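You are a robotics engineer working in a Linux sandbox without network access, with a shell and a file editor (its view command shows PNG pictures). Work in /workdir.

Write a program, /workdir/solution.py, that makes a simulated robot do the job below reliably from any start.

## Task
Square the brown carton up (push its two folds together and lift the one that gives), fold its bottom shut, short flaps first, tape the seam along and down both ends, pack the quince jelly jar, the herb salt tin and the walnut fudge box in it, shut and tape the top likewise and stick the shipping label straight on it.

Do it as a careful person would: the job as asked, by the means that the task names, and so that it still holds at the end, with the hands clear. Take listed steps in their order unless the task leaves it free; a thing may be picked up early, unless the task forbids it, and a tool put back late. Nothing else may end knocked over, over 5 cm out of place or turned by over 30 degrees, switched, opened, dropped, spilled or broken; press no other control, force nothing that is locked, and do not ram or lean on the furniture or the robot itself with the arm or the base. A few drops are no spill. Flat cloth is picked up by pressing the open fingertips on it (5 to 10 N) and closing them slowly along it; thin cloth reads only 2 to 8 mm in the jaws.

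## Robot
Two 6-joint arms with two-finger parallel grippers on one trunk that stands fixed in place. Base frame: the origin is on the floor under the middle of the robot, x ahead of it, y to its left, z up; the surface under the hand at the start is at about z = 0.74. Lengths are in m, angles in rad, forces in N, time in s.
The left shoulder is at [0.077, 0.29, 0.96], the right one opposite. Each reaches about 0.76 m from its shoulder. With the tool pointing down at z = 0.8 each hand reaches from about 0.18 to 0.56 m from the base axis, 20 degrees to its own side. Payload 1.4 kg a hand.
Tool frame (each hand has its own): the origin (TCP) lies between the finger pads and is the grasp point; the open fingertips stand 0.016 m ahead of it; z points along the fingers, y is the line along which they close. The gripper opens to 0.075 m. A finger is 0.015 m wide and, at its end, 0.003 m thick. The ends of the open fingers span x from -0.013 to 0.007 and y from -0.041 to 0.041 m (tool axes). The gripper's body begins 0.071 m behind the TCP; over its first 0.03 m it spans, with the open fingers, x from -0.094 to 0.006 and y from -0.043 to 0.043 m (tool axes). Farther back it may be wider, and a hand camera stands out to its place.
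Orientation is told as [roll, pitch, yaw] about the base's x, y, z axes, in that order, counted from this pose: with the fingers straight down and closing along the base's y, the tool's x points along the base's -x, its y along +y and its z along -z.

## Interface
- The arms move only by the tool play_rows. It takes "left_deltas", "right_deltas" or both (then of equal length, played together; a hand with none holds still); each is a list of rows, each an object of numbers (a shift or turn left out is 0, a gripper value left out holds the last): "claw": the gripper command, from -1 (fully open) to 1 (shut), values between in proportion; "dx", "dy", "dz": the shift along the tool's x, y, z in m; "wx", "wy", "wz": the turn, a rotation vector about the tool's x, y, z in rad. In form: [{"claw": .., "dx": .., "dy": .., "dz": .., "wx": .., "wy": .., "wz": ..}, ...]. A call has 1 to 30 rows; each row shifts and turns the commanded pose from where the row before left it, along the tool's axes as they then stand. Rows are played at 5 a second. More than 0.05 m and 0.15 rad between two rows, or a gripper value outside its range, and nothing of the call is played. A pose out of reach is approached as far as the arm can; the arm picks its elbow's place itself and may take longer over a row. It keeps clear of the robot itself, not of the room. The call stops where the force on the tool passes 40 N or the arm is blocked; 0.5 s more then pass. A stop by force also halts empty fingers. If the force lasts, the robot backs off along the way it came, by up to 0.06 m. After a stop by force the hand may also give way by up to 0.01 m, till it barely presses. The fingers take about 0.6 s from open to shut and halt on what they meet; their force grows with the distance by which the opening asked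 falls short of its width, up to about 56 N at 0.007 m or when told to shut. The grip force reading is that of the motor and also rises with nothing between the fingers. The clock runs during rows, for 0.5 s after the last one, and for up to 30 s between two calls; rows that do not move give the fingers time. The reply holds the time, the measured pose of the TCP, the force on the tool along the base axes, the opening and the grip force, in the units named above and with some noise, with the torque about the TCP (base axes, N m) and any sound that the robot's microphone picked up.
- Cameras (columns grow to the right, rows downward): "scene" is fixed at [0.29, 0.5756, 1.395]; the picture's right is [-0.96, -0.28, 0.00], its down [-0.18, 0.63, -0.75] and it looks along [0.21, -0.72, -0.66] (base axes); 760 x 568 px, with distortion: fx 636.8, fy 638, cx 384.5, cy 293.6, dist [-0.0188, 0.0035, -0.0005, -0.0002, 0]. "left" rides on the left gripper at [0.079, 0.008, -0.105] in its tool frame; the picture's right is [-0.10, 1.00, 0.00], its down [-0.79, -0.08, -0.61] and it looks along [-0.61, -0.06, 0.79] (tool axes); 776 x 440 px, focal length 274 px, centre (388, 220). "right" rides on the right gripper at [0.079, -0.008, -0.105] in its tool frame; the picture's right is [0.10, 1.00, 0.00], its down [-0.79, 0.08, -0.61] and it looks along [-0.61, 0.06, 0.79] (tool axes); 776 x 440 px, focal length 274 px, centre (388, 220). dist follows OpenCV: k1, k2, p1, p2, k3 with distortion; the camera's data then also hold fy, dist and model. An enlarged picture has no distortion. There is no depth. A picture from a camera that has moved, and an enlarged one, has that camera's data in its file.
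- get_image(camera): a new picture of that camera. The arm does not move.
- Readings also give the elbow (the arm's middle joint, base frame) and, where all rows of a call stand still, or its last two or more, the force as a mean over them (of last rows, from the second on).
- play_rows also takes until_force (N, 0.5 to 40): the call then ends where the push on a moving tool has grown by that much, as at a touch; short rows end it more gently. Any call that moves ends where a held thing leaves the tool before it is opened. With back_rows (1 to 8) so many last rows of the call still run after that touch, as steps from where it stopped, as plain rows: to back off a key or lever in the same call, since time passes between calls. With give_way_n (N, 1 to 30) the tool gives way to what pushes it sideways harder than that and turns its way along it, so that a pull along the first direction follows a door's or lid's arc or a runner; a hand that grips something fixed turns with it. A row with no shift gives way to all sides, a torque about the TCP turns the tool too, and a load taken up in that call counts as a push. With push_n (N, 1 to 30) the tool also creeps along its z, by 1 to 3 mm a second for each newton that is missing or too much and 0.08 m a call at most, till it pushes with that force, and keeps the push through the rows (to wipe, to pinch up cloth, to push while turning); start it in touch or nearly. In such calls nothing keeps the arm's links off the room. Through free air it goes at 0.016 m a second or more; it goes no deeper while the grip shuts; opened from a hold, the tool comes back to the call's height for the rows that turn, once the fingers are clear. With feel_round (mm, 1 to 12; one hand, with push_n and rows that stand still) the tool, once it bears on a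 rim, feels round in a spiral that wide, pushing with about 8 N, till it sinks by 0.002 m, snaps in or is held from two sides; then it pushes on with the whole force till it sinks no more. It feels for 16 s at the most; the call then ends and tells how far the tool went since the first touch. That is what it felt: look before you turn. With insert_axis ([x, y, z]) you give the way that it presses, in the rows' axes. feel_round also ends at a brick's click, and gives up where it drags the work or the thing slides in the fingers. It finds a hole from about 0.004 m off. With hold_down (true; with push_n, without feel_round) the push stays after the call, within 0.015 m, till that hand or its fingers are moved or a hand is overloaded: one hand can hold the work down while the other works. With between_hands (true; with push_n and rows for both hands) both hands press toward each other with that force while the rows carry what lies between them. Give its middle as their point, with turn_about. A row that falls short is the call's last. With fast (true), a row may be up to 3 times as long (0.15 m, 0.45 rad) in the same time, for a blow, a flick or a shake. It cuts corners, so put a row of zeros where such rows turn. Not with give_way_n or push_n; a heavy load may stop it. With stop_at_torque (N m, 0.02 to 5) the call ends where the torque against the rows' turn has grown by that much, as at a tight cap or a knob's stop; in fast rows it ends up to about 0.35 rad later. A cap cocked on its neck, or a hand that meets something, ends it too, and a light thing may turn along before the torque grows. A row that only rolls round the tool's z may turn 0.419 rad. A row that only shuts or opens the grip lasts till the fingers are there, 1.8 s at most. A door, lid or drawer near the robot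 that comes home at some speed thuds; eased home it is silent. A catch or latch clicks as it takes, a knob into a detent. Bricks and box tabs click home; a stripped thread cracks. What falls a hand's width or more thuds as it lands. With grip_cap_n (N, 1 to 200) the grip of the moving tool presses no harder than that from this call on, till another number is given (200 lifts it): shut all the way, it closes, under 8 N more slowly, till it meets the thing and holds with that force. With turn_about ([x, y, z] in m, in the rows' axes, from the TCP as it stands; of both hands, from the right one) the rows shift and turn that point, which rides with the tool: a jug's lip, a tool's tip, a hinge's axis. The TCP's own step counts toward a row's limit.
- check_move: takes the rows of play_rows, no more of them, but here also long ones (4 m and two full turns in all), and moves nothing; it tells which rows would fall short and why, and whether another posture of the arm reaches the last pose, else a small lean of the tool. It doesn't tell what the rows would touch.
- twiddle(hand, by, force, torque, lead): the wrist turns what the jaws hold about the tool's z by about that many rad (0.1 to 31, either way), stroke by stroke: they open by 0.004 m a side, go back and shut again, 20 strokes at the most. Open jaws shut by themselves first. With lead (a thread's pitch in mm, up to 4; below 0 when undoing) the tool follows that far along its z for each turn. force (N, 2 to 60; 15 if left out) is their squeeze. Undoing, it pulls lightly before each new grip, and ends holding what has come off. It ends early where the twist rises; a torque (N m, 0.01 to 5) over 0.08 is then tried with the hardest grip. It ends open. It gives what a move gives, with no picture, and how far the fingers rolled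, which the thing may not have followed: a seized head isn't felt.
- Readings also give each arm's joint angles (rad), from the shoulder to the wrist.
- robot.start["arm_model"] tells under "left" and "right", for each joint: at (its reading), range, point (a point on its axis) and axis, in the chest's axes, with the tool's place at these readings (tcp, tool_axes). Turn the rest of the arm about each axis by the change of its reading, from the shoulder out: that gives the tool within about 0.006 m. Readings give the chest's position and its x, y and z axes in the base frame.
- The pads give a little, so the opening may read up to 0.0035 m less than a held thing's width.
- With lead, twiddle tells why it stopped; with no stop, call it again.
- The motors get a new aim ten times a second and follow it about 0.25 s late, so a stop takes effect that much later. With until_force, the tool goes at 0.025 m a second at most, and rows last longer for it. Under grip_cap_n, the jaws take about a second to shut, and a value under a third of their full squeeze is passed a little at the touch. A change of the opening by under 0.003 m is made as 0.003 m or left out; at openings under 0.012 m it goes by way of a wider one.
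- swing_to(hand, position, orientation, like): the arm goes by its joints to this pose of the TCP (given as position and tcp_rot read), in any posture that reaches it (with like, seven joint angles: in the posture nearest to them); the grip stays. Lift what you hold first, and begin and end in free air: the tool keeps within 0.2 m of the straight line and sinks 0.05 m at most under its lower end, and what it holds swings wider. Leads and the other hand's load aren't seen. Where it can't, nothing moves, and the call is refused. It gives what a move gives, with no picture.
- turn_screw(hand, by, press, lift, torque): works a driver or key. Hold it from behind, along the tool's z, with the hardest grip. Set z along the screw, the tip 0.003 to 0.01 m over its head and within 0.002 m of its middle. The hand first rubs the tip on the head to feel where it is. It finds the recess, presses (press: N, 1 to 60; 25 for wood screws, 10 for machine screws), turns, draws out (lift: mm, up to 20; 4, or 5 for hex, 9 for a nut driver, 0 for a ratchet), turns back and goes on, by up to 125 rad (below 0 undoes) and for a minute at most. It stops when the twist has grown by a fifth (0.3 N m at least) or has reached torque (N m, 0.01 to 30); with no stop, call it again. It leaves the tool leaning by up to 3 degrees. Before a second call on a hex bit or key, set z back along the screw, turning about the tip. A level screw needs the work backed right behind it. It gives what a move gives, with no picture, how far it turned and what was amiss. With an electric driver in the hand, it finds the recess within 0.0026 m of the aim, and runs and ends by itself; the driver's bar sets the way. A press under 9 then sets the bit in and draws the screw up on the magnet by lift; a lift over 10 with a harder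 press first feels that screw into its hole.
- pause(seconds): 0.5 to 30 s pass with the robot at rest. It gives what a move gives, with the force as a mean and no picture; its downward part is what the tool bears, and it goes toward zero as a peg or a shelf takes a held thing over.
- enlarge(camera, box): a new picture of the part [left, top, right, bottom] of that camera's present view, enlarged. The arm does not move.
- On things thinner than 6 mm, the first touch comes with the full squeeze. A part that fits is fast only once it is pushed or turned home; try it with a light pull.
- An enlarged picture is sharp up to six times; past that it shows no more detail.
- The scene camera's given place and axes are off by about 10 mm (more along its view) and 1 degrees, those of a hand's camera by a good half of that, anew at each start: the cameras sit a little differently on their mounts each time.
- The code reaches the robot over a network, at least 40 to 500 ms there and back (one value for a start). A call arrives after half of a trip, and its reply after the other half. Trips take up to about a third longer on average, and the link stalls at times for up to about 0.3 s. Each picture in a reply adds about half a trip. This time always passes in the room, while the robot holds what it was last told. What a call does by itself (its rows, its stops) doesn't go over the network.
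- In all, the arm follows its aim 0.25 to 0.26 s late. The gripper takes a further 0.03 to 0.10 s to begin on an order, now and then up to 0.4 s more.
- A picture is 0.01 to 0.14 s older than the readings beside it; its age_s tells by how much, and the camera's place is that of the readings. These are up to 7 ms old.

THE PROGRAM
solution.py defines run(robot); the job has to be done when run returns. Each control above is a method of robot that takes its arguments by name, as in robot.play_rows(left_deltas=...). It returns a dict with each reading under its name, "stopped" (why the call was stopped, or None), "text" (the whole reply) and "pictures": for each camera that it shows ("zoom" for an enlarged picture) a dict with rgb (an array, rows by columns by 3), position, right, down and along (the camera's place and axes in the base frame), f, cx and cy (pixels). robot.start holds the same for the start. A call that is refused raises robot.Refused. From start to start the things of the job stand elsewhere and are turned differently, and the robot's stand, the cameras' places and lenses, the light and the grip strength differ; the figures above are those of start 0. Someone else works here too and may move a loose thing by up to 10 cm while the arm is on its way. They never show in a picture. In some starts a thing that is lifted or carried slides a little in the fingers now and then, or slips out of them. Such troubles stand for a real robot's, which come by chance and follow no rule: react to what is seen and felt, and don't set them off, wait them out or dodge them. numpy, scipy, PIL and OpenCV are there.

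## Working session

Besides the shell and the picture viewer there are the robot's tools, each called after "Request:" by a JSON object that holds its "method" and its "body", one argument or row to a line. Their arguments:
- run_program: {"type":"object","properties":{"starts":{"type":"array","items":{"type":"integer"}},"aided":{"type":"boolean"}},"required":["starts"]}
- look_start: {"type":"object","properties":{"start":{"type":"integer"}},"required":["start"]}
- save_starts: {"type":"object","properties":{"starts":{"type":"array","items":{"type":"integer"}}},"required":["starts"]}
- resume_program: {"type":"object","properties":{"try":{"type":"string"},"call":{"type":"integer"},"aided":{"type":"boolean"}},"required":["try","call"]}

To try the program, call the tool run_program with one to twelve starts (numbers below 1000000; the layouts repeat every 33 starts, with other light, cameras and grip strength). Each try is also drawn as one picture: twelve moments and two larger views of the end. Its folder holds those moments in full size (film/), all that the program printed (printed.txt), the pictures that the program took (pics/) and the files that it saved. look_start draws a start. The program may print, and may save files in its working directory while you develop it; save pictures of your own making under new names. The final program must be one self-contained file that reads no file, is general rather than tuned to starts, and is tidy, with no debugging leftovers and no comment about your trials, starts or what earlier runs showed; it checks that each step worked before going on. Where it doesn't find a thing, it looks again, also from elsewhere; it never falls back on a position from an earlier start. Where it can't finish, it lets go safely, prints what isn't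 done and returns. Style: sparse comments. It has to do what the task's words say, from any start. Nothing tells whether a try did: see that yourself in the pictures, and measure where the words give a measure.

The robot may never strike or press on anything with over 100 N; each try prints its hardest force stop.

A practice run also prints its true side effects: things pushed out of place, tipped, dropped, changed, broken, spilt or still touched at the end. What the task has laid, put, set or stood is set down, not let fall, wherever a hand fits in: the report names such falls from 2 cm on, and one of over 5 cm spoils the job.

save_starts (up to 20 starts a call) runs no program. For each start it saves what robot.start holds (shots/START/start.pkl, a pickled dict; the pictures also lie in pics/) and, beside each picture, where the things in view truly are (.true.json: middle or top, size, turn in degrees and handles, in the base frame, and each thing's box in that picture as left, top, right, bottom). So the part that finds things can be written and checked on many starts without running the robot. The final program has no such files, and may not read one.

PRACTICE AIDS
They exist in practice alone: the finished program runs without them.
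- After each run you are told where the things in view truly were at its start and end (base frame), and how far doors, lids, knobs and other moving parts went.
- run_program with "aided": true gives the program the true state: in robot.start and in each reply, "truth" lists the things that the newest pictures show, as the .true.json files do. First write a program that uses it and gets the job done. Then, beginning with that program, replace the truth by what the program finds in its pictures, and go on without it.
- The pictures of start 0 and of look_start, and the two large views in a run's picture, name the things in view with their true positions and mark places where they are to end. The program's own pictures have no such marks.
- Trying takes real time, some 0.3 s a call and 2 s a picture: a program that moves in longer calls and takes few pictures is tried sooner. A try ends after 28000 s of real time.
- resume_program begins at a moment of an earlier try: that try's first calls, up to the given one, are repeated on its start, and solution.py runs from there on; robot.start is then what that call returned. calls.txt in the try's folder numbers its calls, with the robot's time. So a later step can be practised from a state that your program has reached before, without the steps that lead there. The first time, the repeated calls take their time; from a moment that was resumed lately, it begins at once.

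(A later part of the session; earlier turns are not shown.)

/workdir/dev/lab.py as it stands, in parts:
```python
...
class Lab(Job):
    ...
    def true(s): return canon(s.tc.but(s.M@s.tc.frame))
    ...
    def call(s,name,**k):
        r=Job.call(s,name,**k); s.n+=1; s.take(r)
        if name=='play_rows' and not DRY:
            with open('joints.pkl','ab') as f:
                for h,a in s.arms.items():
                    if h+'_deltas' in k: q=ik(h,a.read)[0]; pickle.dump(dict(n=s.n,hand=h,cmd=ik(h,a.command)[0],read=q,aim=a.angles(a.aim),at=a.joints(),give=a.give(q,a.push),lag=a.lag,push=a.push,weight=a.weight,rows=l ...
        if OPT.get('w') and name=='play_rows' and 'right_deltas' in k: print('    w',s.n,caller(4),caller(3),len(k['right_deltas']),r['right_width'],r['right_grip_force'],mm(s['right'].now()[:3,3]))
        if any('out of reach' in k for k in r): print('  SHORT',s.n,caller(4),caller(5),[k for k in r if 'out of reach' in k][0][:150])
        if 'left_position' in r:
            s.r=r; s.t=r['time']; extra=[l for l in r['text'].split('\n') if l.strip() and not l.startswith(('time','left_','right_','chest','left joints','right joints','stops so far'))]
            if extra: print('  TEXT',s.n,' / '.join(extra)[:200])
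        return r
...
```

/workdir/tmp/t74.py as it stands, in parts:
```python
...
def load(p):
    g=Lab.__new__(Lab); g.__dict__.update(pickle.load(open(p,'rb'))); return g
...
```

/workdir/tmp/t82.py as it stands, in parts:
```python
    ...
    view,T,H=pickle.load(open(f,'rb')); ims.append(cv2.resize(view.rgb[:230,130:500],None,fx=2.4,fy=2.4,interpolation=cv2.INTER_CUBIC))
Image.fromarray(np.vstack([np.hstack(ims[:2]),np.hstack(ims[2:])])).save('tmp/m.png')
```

```bash
cd /workdir; cat > tmp/ends.py <<'EOF'
"""crops of both end walls and the lid from a run's last pictures: ends.py run start:x,y,yaw ..."""
import sys,glob,json,numpy as np,cv2
run=sys.argv[1]; tiles=[]
for a in sys.argv[2:]:
    s,rest=a.split(':'); x,y,yaw=map(float,rest.split(',')); t=np.radians(yaw)
    u=np.array([np.cos(t),np.sin(t),0]); v=np.array([np.sin(t),-np.cos(t),0])
    c=np.array([x,y,.795])+v*.0745
    fs=sorted(glob.glob(f'runs/{run}_start{s}/pics/*.json')); n=int(fs[-1].split('/')[-1][:3])
    fs=[f for f in fs if int(f.split('/')[-1][:3])>n-85]
    row=[]
    for p,nrm in ((c+u*.107,u),(c-u*.107,-u),(c+[0,0,.055],np.array([0,0,1.]))):
        best=(0,None)
        for f in (fs if nrm[2]<.5 else [f for f in fs if int(f.split('/')[-1][:3])>n-30]):
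            j=json.load(open(f)); e=np.array(j['position']); d=p-e; z=d@j['along']
            if z<.1: continue
            im=cv2.imread(f[:-4]+'png'); h,w=im.shape[:2]
            px=j['cx']+j['f']*(d@j['right'])/z; py=j['cy']+j['f']*(d@j['down'])/z
            r=j['f']*(.085 if nrm[2]<.5 else .14)/z
            if not(r*.5<px<w-r*.5 and r*.5<py<h-r*.5): continue
            k=-(d@nrm)/np.linalg.norm(d)
            q=k*k*min(j['f']/z,1200)*(im[int(py)-5:int(py)+5,int(px)-5:int(px)+5].mean()>45)
            if k>0 and q>best[0]: best=(q,(im,px,py,r,f))
        tile=np.zeros((250,250,3),np.uint8)
        if best[1]:
            im,px,py,r,f=best[1]; k=125/r
            tile=cv2.warpAffine(im,np.array([[k,0,125-k*px],[0,k,125-k*py]]),(250,250),flags=cv2.INTER_CUBIC)
            cv2.putText(tile,s+' '+f.split('/')[-1][:-5],(2,12),0,.42,(0,255,255),1)
        row.append(tile)
    tiles.append(np.hstack(row))
if len(tiles)%2: tiles.append(0*tiles[0])
cv2.imwrite('tmp/m.png',np.vstack([np.hstack(tiles[i:i+2]) for i in range(0,len(tiles),2)]))
EOF
python tmp/ends.py 108 245:.429,-.254,132 246:.435,-.253,133 247:.436,-.25,133 248:.432,-.254,132 249:.43,-.252,133 250:.431,-.253,133 251:.432,-.251,131 252:.497,-.199,148 253:.435,-.255,133 254:.434,-.251,133 256:.431,-.252,131
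```

```text
(no output)
```

View /workdir/tmp/m.png

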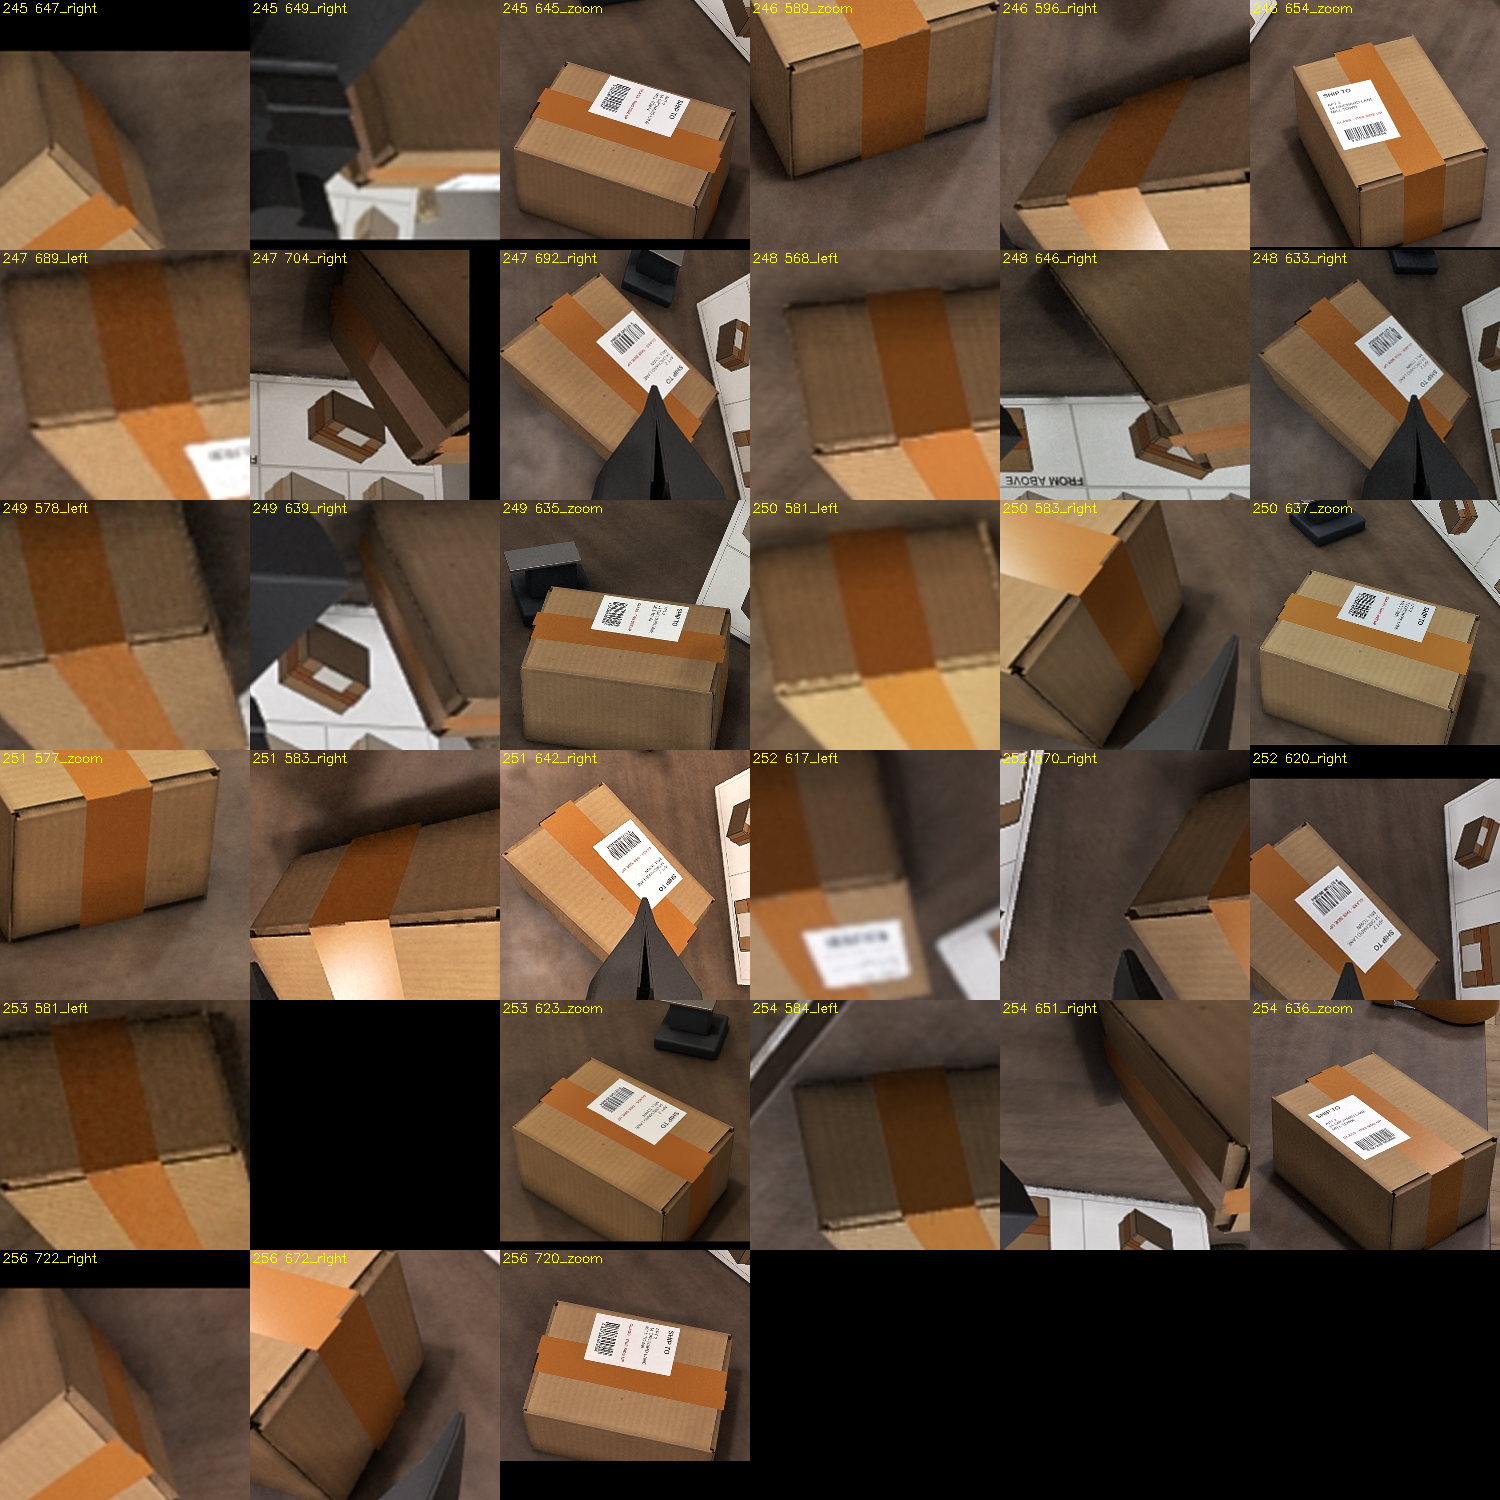

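```bash
cd /workdir; sed -n 1,215p src/h_carton.py
```

```text
# ---------------------------------------------------------------- squaring up and moving the carton

SPOT = {False: (0.439, -0.176, rad(135)), True: (0.485, -0.203, rad(133))}
SQUARED, TURNED = (0.42, -0.156, rad(124)), (0.425, -0.18, rad(112))
PAD = np.array([.003, -OPEN / 2, .011])
EDGE = EY * (CREASE['front'] + FLAP)
SPLAY = rad(-18)


def beyond_tips(width):
    points = hand_points(width)
    return points[points[:, 2] < -0.012]


def touch_options(point, R, *turns):
    options, cost = variants(R, *turns)
    return pose(options, -options @ point), cost


def on_fold(angle, out=0.0, up=0.0):
    """Where a pad lies on the right wall, next to the fold that gives, in the carton's frame."""
    lean = rad(np.interp(angle, [50, 100], [40, 22]))
    W = Carton(np.eye(4), rad(angle)).wall('right')[0]
    point = apply(W, [np.interp(angle, [15, 50], [.1415, .1285]), -.072, -CARD]) + [out, 0, up]
    return pose(axes([-np.sin(lean), 0, -np.cos(lean)], -EY), point)


def on_strip(y, z):
    return shift([.022, y, z])


@cache
def pin_options():
    """Ways to pin the lower flap with which the upper flaps swing past the hand, and their costs."""
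    pins, cost = touch_options(TIP, axes([.4, .7, -1], -EX), (EX, 4), ([0, .85, .53], 18), (EZ, 12))
    P = apply(shift([.025, -.124, .005]) @ pins, beyond_tips(0))
    flaps = [Carton(np.eye(4), rad(angle)).solids()[str(flap)]
             for angle in range(20, 104, 2) for flap in (BACK, SHORTS[1])]
    free = np.min([distance(flap, P) for flap in flaps], (0, 2)) > 0.0035
    return pins[free], cost[free]


def plan_opening(rig, C):
    """How the left hand pins the lower flap and the right one lifts the fold, and the merit of that."""
    solids, (pins, cost) = rig.solids(without=rig.movable), pin_options()
    strip, push = C @ on_strip(-.117, .004), C[:3, :3] @ [0, 2, -8]
    stages = [(strip, solids, push), (C @ on_strip(-.145, .03), solids)]
    k, merit = rig['left'].best_of(pins, stages, beyond_tips(0), cost)
    if merit < 0.1:
        return None, None, merit
    solids.update(rig['left'].solids(strip @ pins[k], 0, push))
    pads, cost = touch_options(PAD, np.eye(3), (EY, 55), (EZ, 14), (EX, 7))
    stages = [(C @ on_fold(*p), solids) for p in ((2, .01, .035), (2, .014), (18,), (50,), (48, .02, .04), (103,))]
    j, other = rig['right'].best_of(pads, stages, beyond_tips(OPEN), cost)
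    return pins[k], pads[j], min(merit, other)


def plan_slide(rig, C, D):
    """The two hands' poses against the flat carton's folds, in its frame, and their merit."""
    holds, merit = {}, 1
    for hand, x in (('left', -.111), ('right', .256)):
        options, cost = touch_options(TIP, axes([-SIDE[hand] * .25, 0, -1], -EY), (EY, 10), (EX, 45), (EZ, 20))
        stages = [(T @ shift([x + SIDE[hand] * .008, 0, up]),
                   rig.solids(None, rig.movable, flat=Carton(T, FLAT).solids()))
                  for T, up in ((C, .04), (C, 0), (D, 0))]
        k, own = rig[hand].best_of(options, stages, beyond_tips(0), cost, 0.015)
        holds[hand], merit = shift([x, 0, .002]) @ options[k], min(merit, own)
    return holds, merit


def flat_goal(rig):
    """The nearest place for the flat carton at which it can be opened and stood up."""
    C = rig.carton.frame
    x, y, turn = grid(np.arange(-2, 5) * .025, np.arange(-4, 2) * .03, rad([-30, -20, -10, 0, 10, 20]))
    costs = np.hypot(np.hypot(x, y), turn * 0.25) * 3
    rim = shell([-.11, -.127, .005], [.255, .127, .005], .03)
    best = (-9, None)
    for k in np.argsort(costs):
        D = shift([x[k], y[k], 0]) @ C @ shift(EX * .07) @ pose(rz(turn[k])) @ shift(-EX * .07)
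        worth = 0.6 if costs[k] else 1
        if best[0] >= min(worth - costs[k], 0.35):
            break
        if costs[k] and (rig.on_table(apply(D, [[.022, -.14, 0], [.26, -.072, 0]])).min() < 0.005 or
                         rig.room(apply(D, rim), rig.movable).min() < 0.02):
            continue
        merit = plan_opening(rig, D)[2]
        if merit > max(0.1, best[0] + costs[k]):
            merit = min(merit, plan_standing(rig, Carton(D, rad(45)))[0], plan_slide(rig, C, D)[1] if costs[k] else 1)
        if merit > 0.1:
            best = max(best, (min(merit, worth) - costs[k], D), key=lambda pair: pair[0])
    need(best[1] is not None, 'the flat carton lies out of reach')
    return best[1]


def slide_flat(rig, D):
    C = rig.carton.frame
    holds, merit = plan_slide(rig, C, D)
    need(merit > 0.1, 'the flat carton cannot be slid')

    def both(T, out=0.0, up=0.0):
        return {hand: T @ shift([SIDE[hand] * out, 0, up]) @ holds[hand] for hand in HANDS}

    def squeeze(T, force, down):
        return {hand: T[:3, :3] @ [-SIDE[hand] * force, 0, -down] for hand in HANDS}

    rig.travel(**both(C, .01, .04), jaws=dict.fromkeys(HANDS, 0))
    C = rig.confirm(0.015).frame
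    rig.settle(*HANDS)
    rig.expect(*(Carton(D, angle) for angle in sorted({FLAT, rig.carton.angle})))
    rig.move(**both(C, .01), step=.015, pushes=squeeze(C, 0, 1.5))
    for hand in HANDS:
        holds[hand] = raised(holds[hand], rig[hand].now()[2, 3] - rig[hand].aim[2, 3])
    rig.move(**both(C), step=.005, pushes=squeeze(C, 3.5, 1.5))
    rig.press(**squeeze(C, 3.5, .7))  # pressed down harder, the fingertips would jam on the table
    rig.debug('squeezed')
    rig.move(**both(D), step=.01, turn=.03, pushes=squeeze(D, 3.5, .7))
    rig.debug('slid')
    rig.move(**both(D, .01), step=.01, pushes=squeeze(D, 0, 0))
    rig.move(**both(D, .01, .05))
    rig.review()


def pin_flap(rig, c, pin):
    """Sets the left fingertips on the strip of the lower flap that the upper one leaves bare."""
    C, ajar = c.frame, c.angle > rad(5)
    y, too_far, lowest = -.1225 if ajar else -.127, 0.0, 0.0035
    for _ in range(8):
        rig.move(left=C @ on_strip(y - .008, .02) @ pin, pushes={'left': 0 * EZ}, step=.015)
        rig.move(left=[C @ on_strip(y - .001, .011) @ pin, C @ on_strip(y, .004) @ pin], step=.005)
        rig.press(left=C[:3, :3] @ [0, 1, -3])
        T = rig['left'].now()
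        miss = 0 if ajar else short_of_flap(rig.view('left'), C, apply(T, FINGER_ENDS.mean(0))) - 0.0034
        rig.debug(f'pin {y:.4f} {miss:.4f}')
        height = apply(inv(C) @ T, TIP)[2]
        lowest = min(lowest, height)
        if height > lowest + 0.0055:  # on top of the upper flap
            too_far, y = y, y - np.clip(-0.7 * miss, 0.002, 0.01)
        elif abs(miss) < 0.002 or (miss < 0.0042 and too_far - y < 0.0026):
            rig.press(left=C[:3, :3] @ [0, 3, -8])
            return
        else:
            y = min(y + np.clip(0.7 * miss, -0.008, 0.008), too_far - 0.002 if miss < 0.0042 else 0)
    raise Failed('the lower flap cannot be pinned')


def open_up(rig):
    """Pins the lower flap, pushes the right fold toward the left one and lifts it till the walls give."""
    c, first = rig.carton, np.degrees(rig.carton.angle)
    pin, pad, merit = plan_opening(rig, c.frame)
    need(merit > 0.1, 'the flat carton lies out of reach')
    rig['right'].point = PAD
    rig.travel(left=c.frame @ on_strip(-.145, .035) @ pin, right=c.frame @ on_fold(first, .01, .035) @ pad,
               jaws={'left': 0, 'right': OPEN})
    C = rig.confirm(0.015).frame
    pin_flap(rig, rig.carton, pin)
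    pinned_at = rig['left'].now()

    def fold(places, step, push=(0, 0, 0)):
        rig.move(right=[C @ on_fold(*np.atleast_1d(place)) @ pad for place in places], step=step, turn=.1,
                 pushes={'right': C[:3, :3] @ push})

    rig.expect(*(Carton(C, angle) for angle in (rad(45), FLAT, rad(10), rad(25))))
    fold([(first, .016, .015)], .01)
    rig.settle('right')
    fold([(first, .014)], .01, (0, 0, -2.5 * (first < 5)))
    fold([(first, .002)], .005, (-3.5, -.7, -2))
    rig.debug('touch')
    angle = first
    for last in [stop for stop in (18, 36, 58, 103) if stop > first + 5]:
        fold(np.arange(angle + 1, last + 1), *((.008, (-4, -.8, 1)) if angle == first else (.02, (-1.5, -.7, 0))))
        rig.debug(f"{last} {gap(rig['left'].now(), pinned_at)[0]:.4f} {gap(rig['right'].now(), rig['right'].aim)[0]:.4f}")
        angle = last
        held = gap(rig['left'].now(), pinned_at)[0] < 0.011 and gap(rig['right'].now(), rig['right'].aim)[0] < 0.024
        if not held:
            break
    rest = 48 if held and angle > 90 else first
    fold([*((t, .004) for t in np.linspace(angle * 0.92, rest, 7)), (rest, .025, .01), (rest, .025, .05)], .025)
    rig.debug('eased')
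    rig.press(left=0 * EZ)
    rig.move(left=C @ on_strip(-.155, .04) @ pin)
    rig.debug('unpinned')
    rig['right'].point = TIP
    rig.believe(rig.outcomes[0])
    rig.travel(left=REST['left'])
    rig.review()


def slanted(slant, side):
    """The tool's axes with the jaws astride a flap, coming in over its free edge at a slant."""
    z = np.c_[np.sin(rad(slant)), -np.cos(rad(slant)), 0 * slant]
    y = side[:, None] * EZ
    return np.stack([np.cross(y, z), y, z], -1)


def pinches(slants, places, depth):
    """Ways to take a flap by its faces, in the flap's frame, with the slant and the place of each."""
    slant, place, side = grid(slants, places, (-1, 1))
    tips = np.c_[place, 0 * place + FLAP - depth, 0 * place]
    holds = pose(slanted(slant, side), tips) @ shift(-TIP)
    card = apply(inv(holds), shell([-.1, 0, 0], [.1, FLAP, 0], .01))
    free = np.min([distance(solid, card) for solid in palm_solids(np.eye(4), -.066)], (0, 2)) > 0.006
    return holds[free], slant[free], place[free]


def pinched(rig, *hands):
    need(min(rig[hand].width for hand in hands) > 0.0008, 'a flap is not between the fingers')


def tilted(E, degrees):
    """The carton's frame when it is tilted about the far edge of its lowest flap, which lies at E."""
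    return E @ pose(rx(-rad(degrees))) @ shift(-EDGE)


def astride(F, degrees, aside):
    """A flap's frame, tipped outward about its free edge and shifted to its outer side."""
```

```bash
cd /workdir; cat tmp/dry.sh; cat tmp/dall.py; sed -n 1,75p src/k_tape.py | grep -n "def \|^[A-Z_]* =" ; grep -n "def " src/j_pack.py src/m_job.py src/g_seeing.py | cut -c1-150
```

```text
#!/bin/bash
# dry.sh "range(11)" [layouts...]
cd /workdir; export SKIP="low l square,low r fold,low l bend,gun[ 360 -660]30,low r take the gun"; SEED=${SEED:-1} timeout 560 python tmp/dall.py "$@" 2>&1 | cut -c1-220
"""dry runs over layouts: python tmp/dall.py steps(comma) layouts..."""
import sys,os; os.environ['DRY']='1'; os.environ['OMP_NUM_THREADS']='1'; os.environ['OPENBLAS_NUM_THREADS']='1'; sys.path.insert(0,'/workdir/dev')
import io,contextlib,multiprocessing,traceback
from dry import Dummy
from lab import *
import lab
OPT['quiet']=True
def spy(name,f):
    o=getattr(lab,name)
    def w(*a,**k):
        r=o(*a,**k); t=f(r,*a)
        if t: print(' ',t)
        return r
    setattr(lab,name,w)
spy('slide_flat',lambda r,g,D:f"slide{mm(D[:2,3]-g.c0[:2,3])}{deg(wrap(heading(D[:3,0])-heading(g.c0[:3,0]))):.0f}")
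spy('flat_goal',lambda r,g:setattr(g,'c0',g.carton.frame))
spy('put_down',lambda r,g,h,G:f"{g.cur}{mm(G[:2,3])}"+(f"{deg(heading(G[:3,0])):.0f}" if g.cur=='gun' else '') if caller(3)!='lay_strip' and caller(3)!='return_gun' else 0)
def one(n):
    f=io.StringIO(); t=time.time(); d=Dummy(n)
    with contextlib.redirect_stdout(f):
        try: start(d,eval(sys.argv[1]))
        except Exception: print('EXC',traceback.format_exc()[-400:])
    L=[]
    for l in f.getvalue().split('\n'):
        l=l.strip().split(' z=')[0]
        if l and l not in L and not any(k in l for k in os.environ.get('SKIP','zzz').split(',')): L.append(l)
    return f'{n} ({time.time()-t:.0f}s,{d.t:.0f}s): '+'; '.join(L)
with multiprocessing.Pool(2) as p:
    for r in p.imap(one,list(map(int,sys.argv[2:])) or range(33)): print(r[:420],flush=True)
4:FAR_HALF = np.array([
9:NEAR_HALF = np.array([
14:CUTS = np.array([NEAR_HALF[-1], *((120.5, -46, rise, -4.5, -.3, 3) for rise in range(38, 69, 6))])
15:BACKHAND = pose(ry(-rad(20)) @ axes(-EZ, EX), [-.045, -.017, .008]) @ shift(-TIP)
16:FOREHANDS = pose(ry(-rad(np.arange(10, 36, 6.0))) @ axes(-EZ, -EX), [-.06, -.017, .012]) @ shift(-TIP)
19:def gun_at(along, up, rise):
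25:def backhand_merit(rig, G):
29:def reach_gun(rig):
50:def stage_gun(rig):
src/j_pack.py:12:def over(rig, name, G):
src/j_pack.py:16:def note_hold(arm, name, H):
src/j_pack.py:21:def take(rig, hand, name, holds, cost=0.0):
src/j_pack.py:47:def lift_up(rig, hand):
src/j_pack.py:53:def pick_up(rig, hand, name, holds, cost=0.0):
src/j_pack.py:58:def let_go(rig, hand, width):
src/j_pack.py:64:def put_down(rig, hand, G):
src/j_pack.py:76:def holds_on(name, pitches, along=0.007):
src/j_pack.py:84:def holds_across(yaw, pitch):
src/j_pack.py:89:def mover_of(G):
src/j_pack.py:93:def ways_to_stand(name, G):
src/j_pack.py:100:def ease_of(rig, name, G):
src/j_pack.py:104:def relocate(rig, name, holds, pitch, posture, spots, cost, suits):
src/j_pack.py:128:def move_good(rig, name, spots, cost, suits=lambda G: True):
src/j_pack.py:138:def move_away(rig, name, points, room):
src/j_pack.py:144:def make_room(rig, flat, sliding):
src/j_pack.py:160:def unblock(rig, name):
src/j_pack.py:169:def stow(rig, name):
src/j_pack.py:174:    def in_reach(G):
src/j_pack.py:191:    def inside(up, part):
src/m_job.py:9:    def __init__(self, robot):
src/m_job.py:15:    def survey(self):
src/m_job.py:28:    def on_table(self, P):
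src/m_job.py:33:    def room(self, P, without=()):
src/m_job.py:37:    def believe(self, carton):
src/m_job.py:40:    def note(self, name, T):
src/m_job.py:46:    def glance(self, around):
src/m_job.py:55:    def visit(self, hand, target, direction, distance):
src/m_job.py:68:    def see(self, name, hand, closely=False):
src/m_job.py:70:        def search(look, radius):
src/m_job.py:93:    def see_carton(self, *guesses):
src/m_job.py:116:    def expect(self, *outcomes):
src/m_job.py:120:    def review(self):
src/m_job.py:125:    def confirm(self, within=0.008):
src/m_job.py:132:def let_be(rig):
src/m_job.py:159:def persist(rig, action, done=None, tries=5):
src/m_job.py:179:def lay_flat_open(rig):
src/m_job.py:188:def square(rig):
src/m_job.py:189:    def on_end(c):
src/m_job.py:192:    def next_step(rig):
src/m_job.py:208:def straighten(rig, spot, *leeway):
src/m_job.py:214:def in_place(action):
src/m_job.py:216:    def prepared(rig):
src/m_job.py:225:def shut(rig):
src/m_job.py:226:    def fold(rig):
src/m_job.py:240:def seal(rig):
src/m_job.py:248:def pack(rig):
src/m_job.py:254:def label(rig):
src/m_job.py:259:def finish(rig):
src/m_job.py:277:def run(robot):
src/g_seeing.py:9:def plate(T, lo, hi, z):
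src/g_seeing.py:13:def disc(T, radius, z):
src/g_seeing.py:17:def flat_carton(x):
src/g_seeing.py:23:def gun_face(T):
src/g_seeing.py:28:def gun_ring(T):
src/g_seeing.py:34:def appearance(name):
src/g_seeing.py:36:    def model(x):
src/g_seeing.py:57:def find(views, name, middle, radius):
src/g_seeing.py:65:def find_flat(views):
src/g_seeing.py:67:    def sheet(x):
src/g_seeing.py:70:    def slot_darkness(x):
src/g_seeing.py:83:def fit_carton(views, c, radius):
src/g_seeing.py:91:    def shaped(x):
src/g_seeing.py:95:    def model(x):
src/g_seeing.py:109:def short_of_flap(view, C, tip):
src/g_seeing.py:122:def plan_view(views, things):
src/g_seeing.py:137:def map_table(views, things, middle):
src/g_seeing.py:142:    def turned(yaw):
src/g_seeing.py:146:    def edge(F):
```

```bash
cd /workdir; sed -n 1,85p src/k_tape.py; sed -n 100,168p src/j_pack.py; sed -n 1,36p src/m_job.py; sed -n 120,162p src/g_seeing.py
```

```text
# ---------------------------------------------------------------- taping

# The roller's way: mm along the seam, mm over the lid, the handle's rise in degrees, N along, N up, and rows.
FAR_HALF = np.array([
    (-150, -48, 82, 0, 0, 0), (-135, -48, 84, 0, 0, 3), (-120.5, -48, 84, 1.5, 0, 4), (-120.5, -48, 84, 5.5, .5, 5),
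    (-120.5, -35, 84, 5.5, .8, 3), (-120.5, -24, 84, 5.5, .7, 3), (-120.5, -14, 84, 5.5, .5, 3),
    (-120.5, -14, 84, 1.5, .5, 3), (-118.5, 6, 84, 1.5, .3, 3), (-110, 9, 83, 1.5, -.5, 2), (-110, 8.4, 82, 2.7, -5, 3),
    (-110, 9, 82, 1, -.5, 3), (-97, 13, 80, 1, 0, 3), (-97, 12, 80, .5, -6, 3), (-70, 12, 74, .5, -6, 4)])
NEAR_HALF = np.array([
    FAR_HALF[-1], (0, 12, 56, .5, -6, 7), (50, 12, 48, .5, -6, 5), (98, 12, 43, .5, -6, 5), (100, 12, 42, .5, -2, 2),
    (110, 8.4, 42, 0, -1.5, 2), (110, 8.4, 42, -1.8, -5, 3), (111, 9, 41, 0, -1, 3), (121.5, 3, 39, 0, -.3, 2),
    (120.5, -13, 35, -1, -.3, 3), (120.5, -13, 35, -5.5, -.6, 4), (120.5, -23, 31, -5.5, -.8, 3),
    (120.5, -33, 30, -5.5, -.8, 3), (120.5, -43, 30, -5.5, -.8, 3)])
CUTS = np.array([NEAR_HALF[-1], *((120.5, -46, rise, -4.5, -.3, 3) for rise in range(38, 69, 6))])
BACKHAND = pose(ry(-rad(20)) @ axes(-EZ, EX), [-.045, -.017, .008]) @ shift(-TIP)
FOREHANDS = pose(ry(-rad(np.arange(10, 36, 6.0))) @ axes(-EZ, -EX), [-.06, -.017, .012]) @ shift(-TIP)


def gun_at(along, up, rise):
    """The gun's frame in the lid's."""
    R = ry(-rad(rise)) @ np.array([[-1.0, 0, 0], [0, 0, 1], [0, 1, 0]])
    return pose(R, np.array([along, 0, up]) / 1000) @ shift(-ROLLER)


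def backhand_merit(rig, G):
    return rig['right'].best_of(BACKHAND[None], over(rig, 'gun', G), hand_points(.055), room=0.02)[1]


def reach_gun(rig):
    """Where the tape gun cannot be gripped as it lies, a fingertip swings its handle round toward the arm."""
    arm, hub = rig['right'], shift([.037, .0075, 0])
    for _ in range(6):
        G = rig.places['gun']
        askew = wrap(heading(G[:3, 3] - base_of('right')) - heading(G[:3, 0]))
        if askew < 1 and arm.best_of(FOREHANDS, over(rig, 'gun', G), hand_points(.055))[1] > 0.2:
            return G
        guns = G @ hub @ pose(rz(np.sign(askew) * rad([-12, 0, 18, 36]))) @ inv(hub)
        tips = guns @ shift([-.075, np.sign(askew) * .012 - .017, .026])
        stages = [(T, rig.solids(gun=solids_of('gun', gun))) for T, gun in zip(tips[1:], guns[1:])]
        stages += [(raised(tips[0], up), rig.solids()) for up in (0, .05)]
        path = tips @ arm.choose('swing the tape gun round', stages, lambda R: 0.4 * np.arccos(-R[:, 2, 2]))
        rig.travel(right=raised(path[0], 0.05), jaws={'right': 0})
        rig.move(right=path, step=0.012)
        rig.note('gun', guns[-1])
        rig.move(right=[between(path[-1], path[-2], 0.5), raised(path[-2], 0.06)], step=0.02)
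        rig.see('gun', 'right', closely=True)
    raise Failed('the tape gun lies out of reach')


def stage_gun(rig):
    """Lays the tape gun aside, turned so that the right hand can take it as it has to for taping."""
    G, points = reach_gun(rig), points_of('gun')
    x, y, yaw = grid(np.arange(.3, .53, .02), np.arange(-.74, -.5, .02), rad(np.arange(0, 61, 10)))
    spots = pose(rz(yaw), np.c_[x, y, 0 * x + TABLE])
    P = apply(spots, points[::2])
    busy = rings(SPOT[False], .2, [TABLE])
    if rig.carton.angle == FLAT:
        busy = np.vstack([busy, apply(flat_goal(rig), [[.3, -.1, 0], [.3, 0, 0], [.26, .12, 0]])])
    away = np.linalg.norm(P[:, :, None, :2] - busy[:, :2], axis=3).min((1, 2))
    cost = 8 * np.maximum(0, 0.1 - away) + np.hypot(x - .37, y + .66)
    cost += 99 * ((rig.on_table(apply(spots, [.03, 0, 0])) < 0.05) | (rig.room(P, ['gun']).min(1) < 0.02))
    best = (-9, None, None)
    for k in np.argsort(cost)[:150]:
        if 1 - cost[k] > best[0] and (merit := backhand_merit(rig, spots[k])) > 0.3:
            stages = over(rig, 'gun', spots[k]) + over(rig, 'gun', G)
            j, other = rig['right'].best_of(FOREHANDS, stages, hand_points(.055))
            best = max(best, (min(merit, other) - cost[k], spots[k], j), key=lambda plan: plan[0])
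    need(best[0] > -1, 'there is no room for the tape gun')
    pick_up(rig, 'right', 'gun', FOREHANDS, 0.1 * np.abs(np.arange(len(FOREHANDS)) - best[2]))
    if rig.home is None:
        rig.home = rig.places['gun']
    put_down(rig, 'right', best[1])
    rig.movable.discard('gun')


def clear_home(rig):
    """Where the carton stands in the tape gun's own place, a fingertip pushes it off."""
    c, P = rig.carton, apply(rig.home, points_of('gun'))
    wall = c.lid() @ pose(rz(np.pi), [.01, SHORT / 2 + CARD, -.06])
    onward, before = wall[:3, 1], wall @ shift(-EY * 0.02)
    ways = np.arange(0, 0.101, 0.01)[:, None] * onward
    gaps = np.min([distance(solid, P - ways[:, None]) for solid in c.solids().values()], (0, 2))
    way = ways[np.argmax(np.minimum(gaps, 0.025))]
    if gaps[0] > 0.012 or not c.upright() or rig.room(c.points() + way, ['carton']).min() < 0.01:
        return
def ease_of(rig, name, G):
    return rig[mover_of(G)].best_of(ways_to_stand(name, G)[0], over(rig, name, G), hand_points(OPEN))[1]


def relocate(rig, name, holds, pitch, posture, spots, cost, suits):
    """Takes a good to the cheapest free spot that suits, and sets it down there in the given posture."""
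    hand = mover_of(rig.places[name])
    radius, P = np.hypot(*GOODS[name][:2]) / 2, np.c_[spots, np.full(len(spots), TABLE + 0.015)]
    cost = cost + 8 * np.maximum(0, radius + 0.035 - rig.room(P, [name]))
    inside = rig.on_table(P)
    spots = spots[inside > 0.036][np.argsort((cost + 5 * np.maximum(0, 0.055 - inside))[inside > 0.036])][:60]
    need(len(spots), f'there is no room for the {name}')
    arm, turns = rig[hand], pose(rz(rad(np.arange(0, 360, 10)))) @ posture
    reach = np.mean([arm.solve(planar(*spot, 0) @ turns[::3, None] @ holds)[1] > 0.3 for spot in spots[:20]], (0, 1))
    rig.travel(**{other_of(hand): REST[other_of(hand)]})
    H = pick_up(rig, hand, name, holds, abs(abs(pitch) - 20) * .008 - reach)
    for spot in spots:
        G = planar(*spot, 0)
        q, margin = arm.solve(G @ turns @ H)
        good = (rig.room(apply(G @ turns, points_of(name)), [name]).min(1) > 0.015) & (margin > 0.15)
        good[good] = [suits(G @ turn) for turn in turns[good]]
        k, merit = arm.best_of(turns @ H, over(rig, name, G), hand_points(OPEN), abs(q[:, 5]) * 0.1 + ~good)
        if merit > 0.5 and good[k]:
            put_down(rig, hand, G @ turns[k])
            return
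    raise Failed(f'there is no room for the {name}')


def move_good(rig, name, spots, cost, suits=lambda G: True):
    """Stands a good elsewhere. One that lies the wrong way for that is first turned round."""
    G = rig.places[name]
    if lies(G) and ease_of(rig, name, G) < 0.3:
        holds, pitch = holds_across(*grid((0, 180), (75, 90, 105, 120)))
        relocate(rig, name, holds, pitch - 70, LYING['lying ' + name], SPARE,
                 np.linalg.norm(SPARE - G[:2, 3], axis=1), lambda G: ease_of(rig, name, G) > 0.7)
    relocate(rig, name, *ways_to_stand(name, rig.places[name]), np.eye(4), spots, cost, suits)


def move_away(rig, name, points, room):
    away = np.linalg.norm(SPARE[:, None] - points[:, :2], axis=2).min(1)
    near = np.linalg.norm(SPARE - rig.places[name][:2, 3], axis=1)
    move_good(rig, name, SPARE, near + 10 * np.maximum(0, room - away))


def make_room(rig, flat, sliding):
    """Moves the goods that stand where the carton or the left hand will pass."""
    half = Carton(flat, rad(45))
    states = [Carton(flat, FLAT), Carton(flat, rad(105)), *plan_standing(rig, half)[3],
              *(standing(*SQUARED, rad(angle)) for angle in (90, 140)), standing(*TURNED)]
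    hand = [flat @ on_strip(-.145, 0) @ plan_opening(rig, flat)[0]]
    if sliding:
        hold = shift(-EX * .01) @ plan_slide(rig, rig.carton.frame, flat)[0]['left']
        hand += [rig.carton.frame @ hold, flat @ hold]
    swept = np.vstack([*(state.points() for state in states), *apply(np.array(hand), hand_points(0))])
    for name in sorted(GOODS, key=lambda name: -rig.places[name][1, 3]):
        low = swept[swept[:, 2] < TABLE + GOODS[name][2] + 0.03]
        if distance(rig.things[name][''], low).min() < 0.025:
            move_away(rig, name, low, 0.05 + GOODS[name][0] / 2)


def unblock(rig, name):
    """Moves the neighbours that leave the hand no good way to take a good."""
    G = rig.places[name]
    gaps = {other: gap(rig.places[other], G)[0] for other in GOODS if other != name and other in rig.places}
    for other in sorted(gaps, key=gaps.get):
        if gaps[other] < 0.17 and ease_of(rig, name, G) < 0.45:
            move_away(rig, other, G[None, :3, 3], 0.19)


# ---------------------------------------------------------------- the job

VISITS = (('right', [.3, .8, -.8]), ('left', [.3, -.8, -.7]), ('right', [.6, .2, -1]))


class Job(Rig):
    """The arms, and what is known of the things on the table."""

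    def __init__(self, robot):
        super().__init__(robot)
        self.places, self.carton, self.outcomes, self.views = {}, None, (), []
        self.table = self.width = self.home = self.label = None
        self.movable = {'carton', 'gun', *GOODS}

    def survey(self):
        views, angles, scenes = look_around(self)
        flat = calibrate(self, views, angles)
        self.believe(Carton(planar(*flat), FLAT))
        parts = flat_carton(flat)
        for name, middle in (('gun', (.42, -.48)), *((name, (.47, .1)) for name in (*GOODS, 'label'))):
            x = find(views[::2], name, middle, 0.28)[0]
            x = fit(views, appearance(name), x, (.01, .01, .1), (.005, .003))[0]
            self.note(name, planar(*x))
            parts += appearance(name)(x)
        self.scene_fix = align_scene(scenes, parts, self.carton.middle())
        self.table, self.width, self.things['others'] = map_table(views, self.things, self.carton.middle()[:2])

    def on_table(self, P):
        """How far the points lie inside the table's edges."""
        x, y, _ = np.moveaxis(apply(inv(self.table), P), -1, 0)
        return np.minimum(x, np.minimum(y, self.width - y))

    def room(self, P, without=()):
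        """How far the points lie from all things."""
        return np.min([distance(solid, P) for name, solid in self.solids(None, without).items() if name != 'table'], 0)



def plan_view(views, things):
    """Cells on the table's plane, and how much lighter than the table each mostly looks (nan at known things)."""
    cells = np.stack(np.meshgrid(np.arange(10, 90) / 100, np.arange(-100, 55) / 100, [TABLE]), -1)[:, :, 0]
    known = [solid for solids in things.values() for solid in solids.values()]
    away = np.min([distance(solid, cells + EZ * z) for solid in known for z in (.005, .03)], 0)
    beside = np.min([distance(solid, cells) for solid in things['carton'].values()], 0) < 0.06
    layers = []
    for camera in {view.camera for view in views}:
        light = np.array([np.where(pierces(known, view.eye, cells.reshape(-1, 3) - view.eye).reshape(away.shape),
                                   np.nan, view.read(view.tinted((0, 1, 1), 1.5), cells, 0))
                          for view in views if view.camera == camera])
        layers += list(light - np.nanmedian(light[:, beside & (away > 0.02)]))
    return cells, np.where(away > 0.025, np.ma.median(np.ma.masked_invalid(layers), 0).filled(np.nan), np.nan)


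def map_table(views, things, middle):
    """A frame on the table's right front corner (x to the back), its width, and boxes round unknown things on it."""
    cells, light = plan_view(views, things)
    along, deep = np.meshgrid(np.arange(-100, 101) / 100, np.arange(-35, 36) / 100)

    def turned(yaw):
        P = apply(planar(*middle, yaw), np.stack([deep, along, 0 * deep], -1))
        return map_coordinates(light, (P - cells[0, 0])[..., 1::-1].transpose(2, 0, 1) * 100, order=1, cval=np.nan)

    def edge(F):
        step = np.nansum(np.clip(F[:-2] - F[2:], -0.25, 0.25), 1)
        return step.max(), step.argmax() + 1

    yaw = max(rad(np.arange(-60, 60, 1.0)), key=lambda yaw: edge(turned(yaw)[:30, 50:150])[0])
    F = turned(yaw)
    front = edge(F[:30, 50:150])[1]
    right, left = (1 - edge(side[:70])[1] / 100 for side in (F[front:].T, F[front:].T[::-1]))
    table, others = planar(*middle, yaw) @ shift([deep[front, 0], -right, 0]), {}
    P = apply(inv(table), cells)
    on = (P[..., 0] > 0.03) & (P[..., 1] > 0.03) & (P[..., 1] < right + left - 0.03) & (cells[..., 0] > 0.2)
    odd = cv2.morphologyEx(np.uint8(on & ((light > 0.6) | (light < -0.45))), cv2.MORPH_OPEN, np.ones((5, 5)))
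    count, patches = cv2.connectedComponents(odd)
    for k in range(1, count):
        lo, hi = P[patches == k].min(0), P[patches == k].max(0)
        others[k] = box(table, lo, hi + EZ * min((hi - lo).max() / 2, 0.2))
    return table, right + left, others
```

```bash
cd /workdir; cat dev/dry.py | head -90; ls shots | tr '\n' ' '; sed -n 215,300p src/h_carton.py
```

```text
"""dry run: python3 dev/dry.py START  (kinematic dummy, blank pictures)"""
import sys,os,json,pickle,runpy; sys.path.insert(0,'/workdir/dev')
from kin import *
class Dummy:
    class Refused(Exception): pass
    def __init__(s,n):
        s.start=pickle.load(open(f'/workdir/shots/{n}/start.pkl','rb')); T={}
        for c in ['scene','left','right']:
            for t in json.load(open(f'/workdir/shots/{n}/pics/000_{c}.true.json'))['things']: T[t['name']]=t
        s.start['truth']=list(T.values()); s.n=n
        s.T={h:pose(rpy(s.start[h+'_tcp_rot']),s.start[h+'_position']) for h in SIDE}; s.t=0; s.w={h:.075 for h in SIDE}
        s.X={}
        for h in SIDE:
            p=s.start['pictures'][h]; s.X[h]=inv(s.T[h])@pose(np.c_[p['right'],p['down'],p['along']],p['position'])
    def reply(s):
        r=dict(stopped=None,text='',time=round(s.t,1),pictures={})
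        for h in SIDE:
            r[h+'_position']=list(s.T[h][:3,3]); r[h+'_tcp_rot']=list(Rotation.from_matrix(s.T[h][:3,:3]@DOWN).as_euler('xyz'))
            r[h+'_force']=[0,0,0]; r[h+'_moment']=[0,0,0]; r[h+'_width']=s.w[h]; r[h+'_grip_force']=0
        return r
    def play_rows(s,left_deltas=None,right_deltas=None,**k):
        for h,rows in (('left',left_deltas),('right',right_deltas)):
            for r in rows or []:
                v=np.array([r.get(k,0) for k in ('dx','dy','dz','wx','wy','wz')]); s.T[h]=s.T[h]@pose(rotv(v[3:]),v[:3])
                if 'claw' in r: s.w[h]=round((1-r['claw'])*.0375,4)
        s.t+=.7+.2*len(left_deltas or right_deltas); return s.reply()
    def swing_to(s,hand,position,orientation): s.T[hand]=pose(rpy(orientation),position); s.t+=2; return s.reply()
    def check_move(s,**k): return dict(text='',stopped=None)
    def pause(s,seconds): s.t+=seconds; return s.reply()
    def get_image(s,camera):
        p=dict(s.start['pictures'][camera])
        if camera in SIDE:
            C=s.T[camera]@s.X[camera]; p.update(position=C[:3,3],right=C[:3,0],down=C[:3,1],along=C[:3,2])
        return dict(stopped=None,text='',pictures={camera:p})
    def enlarge(s,camera,box): return dict(stopped=None,text='',pictures={'zoom':s.get_image(camera)['pictures'][camera]})
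if __name__=='__main__':
    os.makedirs('/tmp/dry',exist_ok=True); os.chdir('/tmp/dry'); os.environ['DRY']='1'
    d=Dummy(int(sys.argv[1])); runpy.run_path('/workdir/solution.py')['run'](d); print('dry ok',d.t)
0 1 10 11 12 13 14 15 16 17 18 19 2 20 21 22 23 24 25 26 27 28 29 3 30 31 32 4 5 6 7 8 9     """A flap's frame, tipped outward about its free edge and shifted to its outer side."""
    return F @ shift(EY * FLAP) @ pose(rx(-rad(degrees))) @ shift([0, -FLAP, -aside])


def rising(c, lift, askew):
    """The states of the half-open carton on its way from lying to standing at the work spot."""
    goal = standing(*np.add(SPOT[False], [0, 0, rad(askew)]), c.angle)
    first, last = c.frame @ shift(EDGE), goal.frame @ shift(EDGE) @ pose(rx(np.pi / 2))
    way = [(0, 34, 0, .5), (.05, 38, .6, 1), (.25, 45, 1, 1), (.5, 52, 1, 1), (.75, 62, 1, 1), (1, 72, .5, 1),
           (1, 78, 0, .5), (1, 90, 0, .1)]
    return [c.but(tilted(raised(between(first, last, t), up * lift), tilt), flaps={BACK: SPLAY * hanging})
            for t, tilt, up, hanging in way]


def before_flap(c, pitch):
    return shift(EZ * .015 - c.frame[:3, 1] * .035) @ astride(c.flap(*BACK), pitch, .022)


def plan_standing(rig, c, askews=(0,)):
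    """The merit of the right hand's best hold on the upper long flap, that hold, its pitch, and the carton's way."""
    holds, slant, place = pinches(range(-56, 57, 8), (-.06, -.03, 0, .03, .06), 0.035)
    around, best = rig.solids(without=rig.movable), (-9, None, None, None)
    for askew, lift, pitch in zip(*grid(askews, (.03, .06, .09), (40, 52))):
        way, extra = rising(c, lift, askew), lift + 0.005 * (pitch + askew) - 0.23
        stages = [(T, {**around, **s.solids([BACK])})
                  for T, s in ((before_flap(c, pitch), c), *((s.flap(*BACK), s) for s in way))]
        k, merit = rig['right'].best_of(holds, stages, hand_points(.02), abs(place) * 2 + abs(slant) * .002)
        merit = min(merit, rig.room(np.vstack([s.points() for s in way]), rig.movable).min() / 0.025)
        best = max(best, (merit - extra, holds[k], pitch, way), key=lambda plan: plan[0])
        if merit > 0.7:
            break
    return best


def stand_up(rig):
    """The right hand takes the half-open carton by its upper long flap and stands it bottom up."""
    c = rig.carton
    merit, H, pitch, way = plan_standing(rig, c, (0, 20, 40))
    need(merit > -0.1, 'the right hand finds no way to stand the carton up')
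    A = astride(c.flap(*BACK), pitch, .022) @ H
    rig.travel(right=before_flap(c, pitch) @ H, jaws={'right': OPEN})
    rig.confirm()
    rig.expect(way[-1], c)
    rig.move(right=A, step=.015)
    skews = np.linspace(pitch, 0, 7)
    widths = 0.035 * np.sin(rad(skews)) + 0.004
    path = [astride(c.but(tilted(c.frame @ shift(EDGE), .7 * (pitch - skew))).flap(*BACK, -rad(.3 * (pitch - skew))),
                    skew, (width - 0.004) / 2) @ H for skew, width in zip(skews, widths)]
    rig.play({'right': [between(A, path[0], .5), path[0], path[0], *path, path[-1], path[-1]]},
             {'right': [widths[0] + .004] * 3 + [*widths[1:-1], 0]})
    pinched(rig, 'right')
    poses = [s.flap(*BACK) @ H for s in way]
    for part in (poses[1:6], poses[6:]):
        rig.move(right=part, step=.022)
    rig.settle('right', tries=1)
    rig.debug('stood')
    rig.grip('right', [.01, .03, .05], 5)
    rig.debug('let go')
    rig.move(right=raised(poses[-1], 0.012) @ shift(-EZ * 0.06))
    rig.review()


def square_up(rig, most=152):
    """Both hands take a long flap and push the two sharp folds together, past square, so that it stays square."""
    c, flaps = rig.carton, {'right': BACK, 'left': FRONT}
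    holds, slant, place = pinches(range(-48, 49, 8), (-.06, -.03, 0, .03, .06), 0.035)

    def sheared(angle, up=0.006):
        s = standing(*SQUARED, rad(angle))
        return s.but(raised(s.frame, up), flaps=dict.fromkeys(flaps.values(), SPLAY))

    states = [c.but(raised(c.frame, 0.006), flaps=dict.fromkeys(flaps.values(), SPLAY)), sheared(95), sheared(most)]
    H = {}
    for hand, flap in flaps.items():
        stages = []
        for s, out in ((states[0], .04), *((s, 0) for s in states)):
            other = rig['right'].solids(s.flap(*BACK) @ H['right'], .02) if H else {}
            stages.append((s.flap(*flap) @ shift(EY * out), {**rig.solids(carton=s.solids([flap])), **other}))
        H[hand] = holds[rig[hand].select('square the carton', holds, stages, hand_points(.02),
                                         abs(place) * 2 + abs(slant) * .002)]

    def both(states):
        return {hand: [s.flap(*flap) @ H[hand] for s in states] for hand, flap in flaps.items()}

    A = {hand: astride(c.flap(*flap), np.degrees(c.flaps.get(flap, 0) - SPLAY), 0) @ H[hand]
         for hand, flap in flaps.items()}
```

```bash
cd /workdir; grep -n "DRY" dev/lab.py | cut -c1-220; sed -n '/def survey_truth/,/^def /p;/def fake_survey/,/^def /p' dev/lab.py | head -50; python - <<'EOF'
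import json
for n in range(33):
    T={}
    for c in ['scene','left','right']:
        for t in json.load(open(f'/workdir/shots/{n}/pics/000_{c}.true.json'))['things']: T[t['name']]=t
    c=T.get('brown carton'); k=[k for k in T if 'carton' not in k and not any(w in k for w in ('jar','tin','fudge'))]
    print(n, c.get('middle'), c.get('turned_deg',c.get('turn', [v for kk,v in c.items() if 'turn' in kk])), [(x[-9:],T[x].get('middle',[0,0])[:2],[v for kk,v in T[x].items() if 'turn' in kk]) for x in k if 'gun' in x])
EOF
```

```text
5:DRY = bool(os.environ.get('DRY')); deg = np.degrees
54:        if r.get('truth') and not DRY:
62:        if name=='play_rows' and not DRY:
73:        if DRY:
87:        if DRY:
96:        if not DRY:
111:        if DRY:
121:        if DRY: return None
126:        if DRY: s.believe(guesses[0]); return s.carton
139:        if tag.startswith('HITCH'): print(f'[{s.n} {s.t:.0f}s]',tag); assert not DRY,tag
140:        if DRY or not OPT['debug']: return
144:        if DRY or not OPT['roller']: return
160:        if not DRY: pickle.dump({k:v for k,v in s.__dict__.items() if k not in('robot','seen','last','r')},open(f'mark_{name}.pkl','wb')); print('MARK',name,'call',s.n)
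172:if DRY: short_of_flap=lambda *a:.004
174:    if not DRY: sys.stdout=open('log.txt','w',buffering=1)
177:        if DRY: robot.T={h:g[h].command for h in HANDS}; robot.w={h:g[h].width for h in HANDS}
186:            if DRY and not OPT['quiet']: raise
189:if DRY:
0 None [] [(' tape gun', [0, 0], [])]
1 None [] []
2 None [] []
3 None [] []
4 None [] [(' tape gun', [0, 0], [])]
5 None [] [(' tape gun', [0, 0], [])]Traceback (most recent call last):
  File "<stdin>", line 7, in <module>
AttributeError: 'NoneType' object has no attribute 'get'
```

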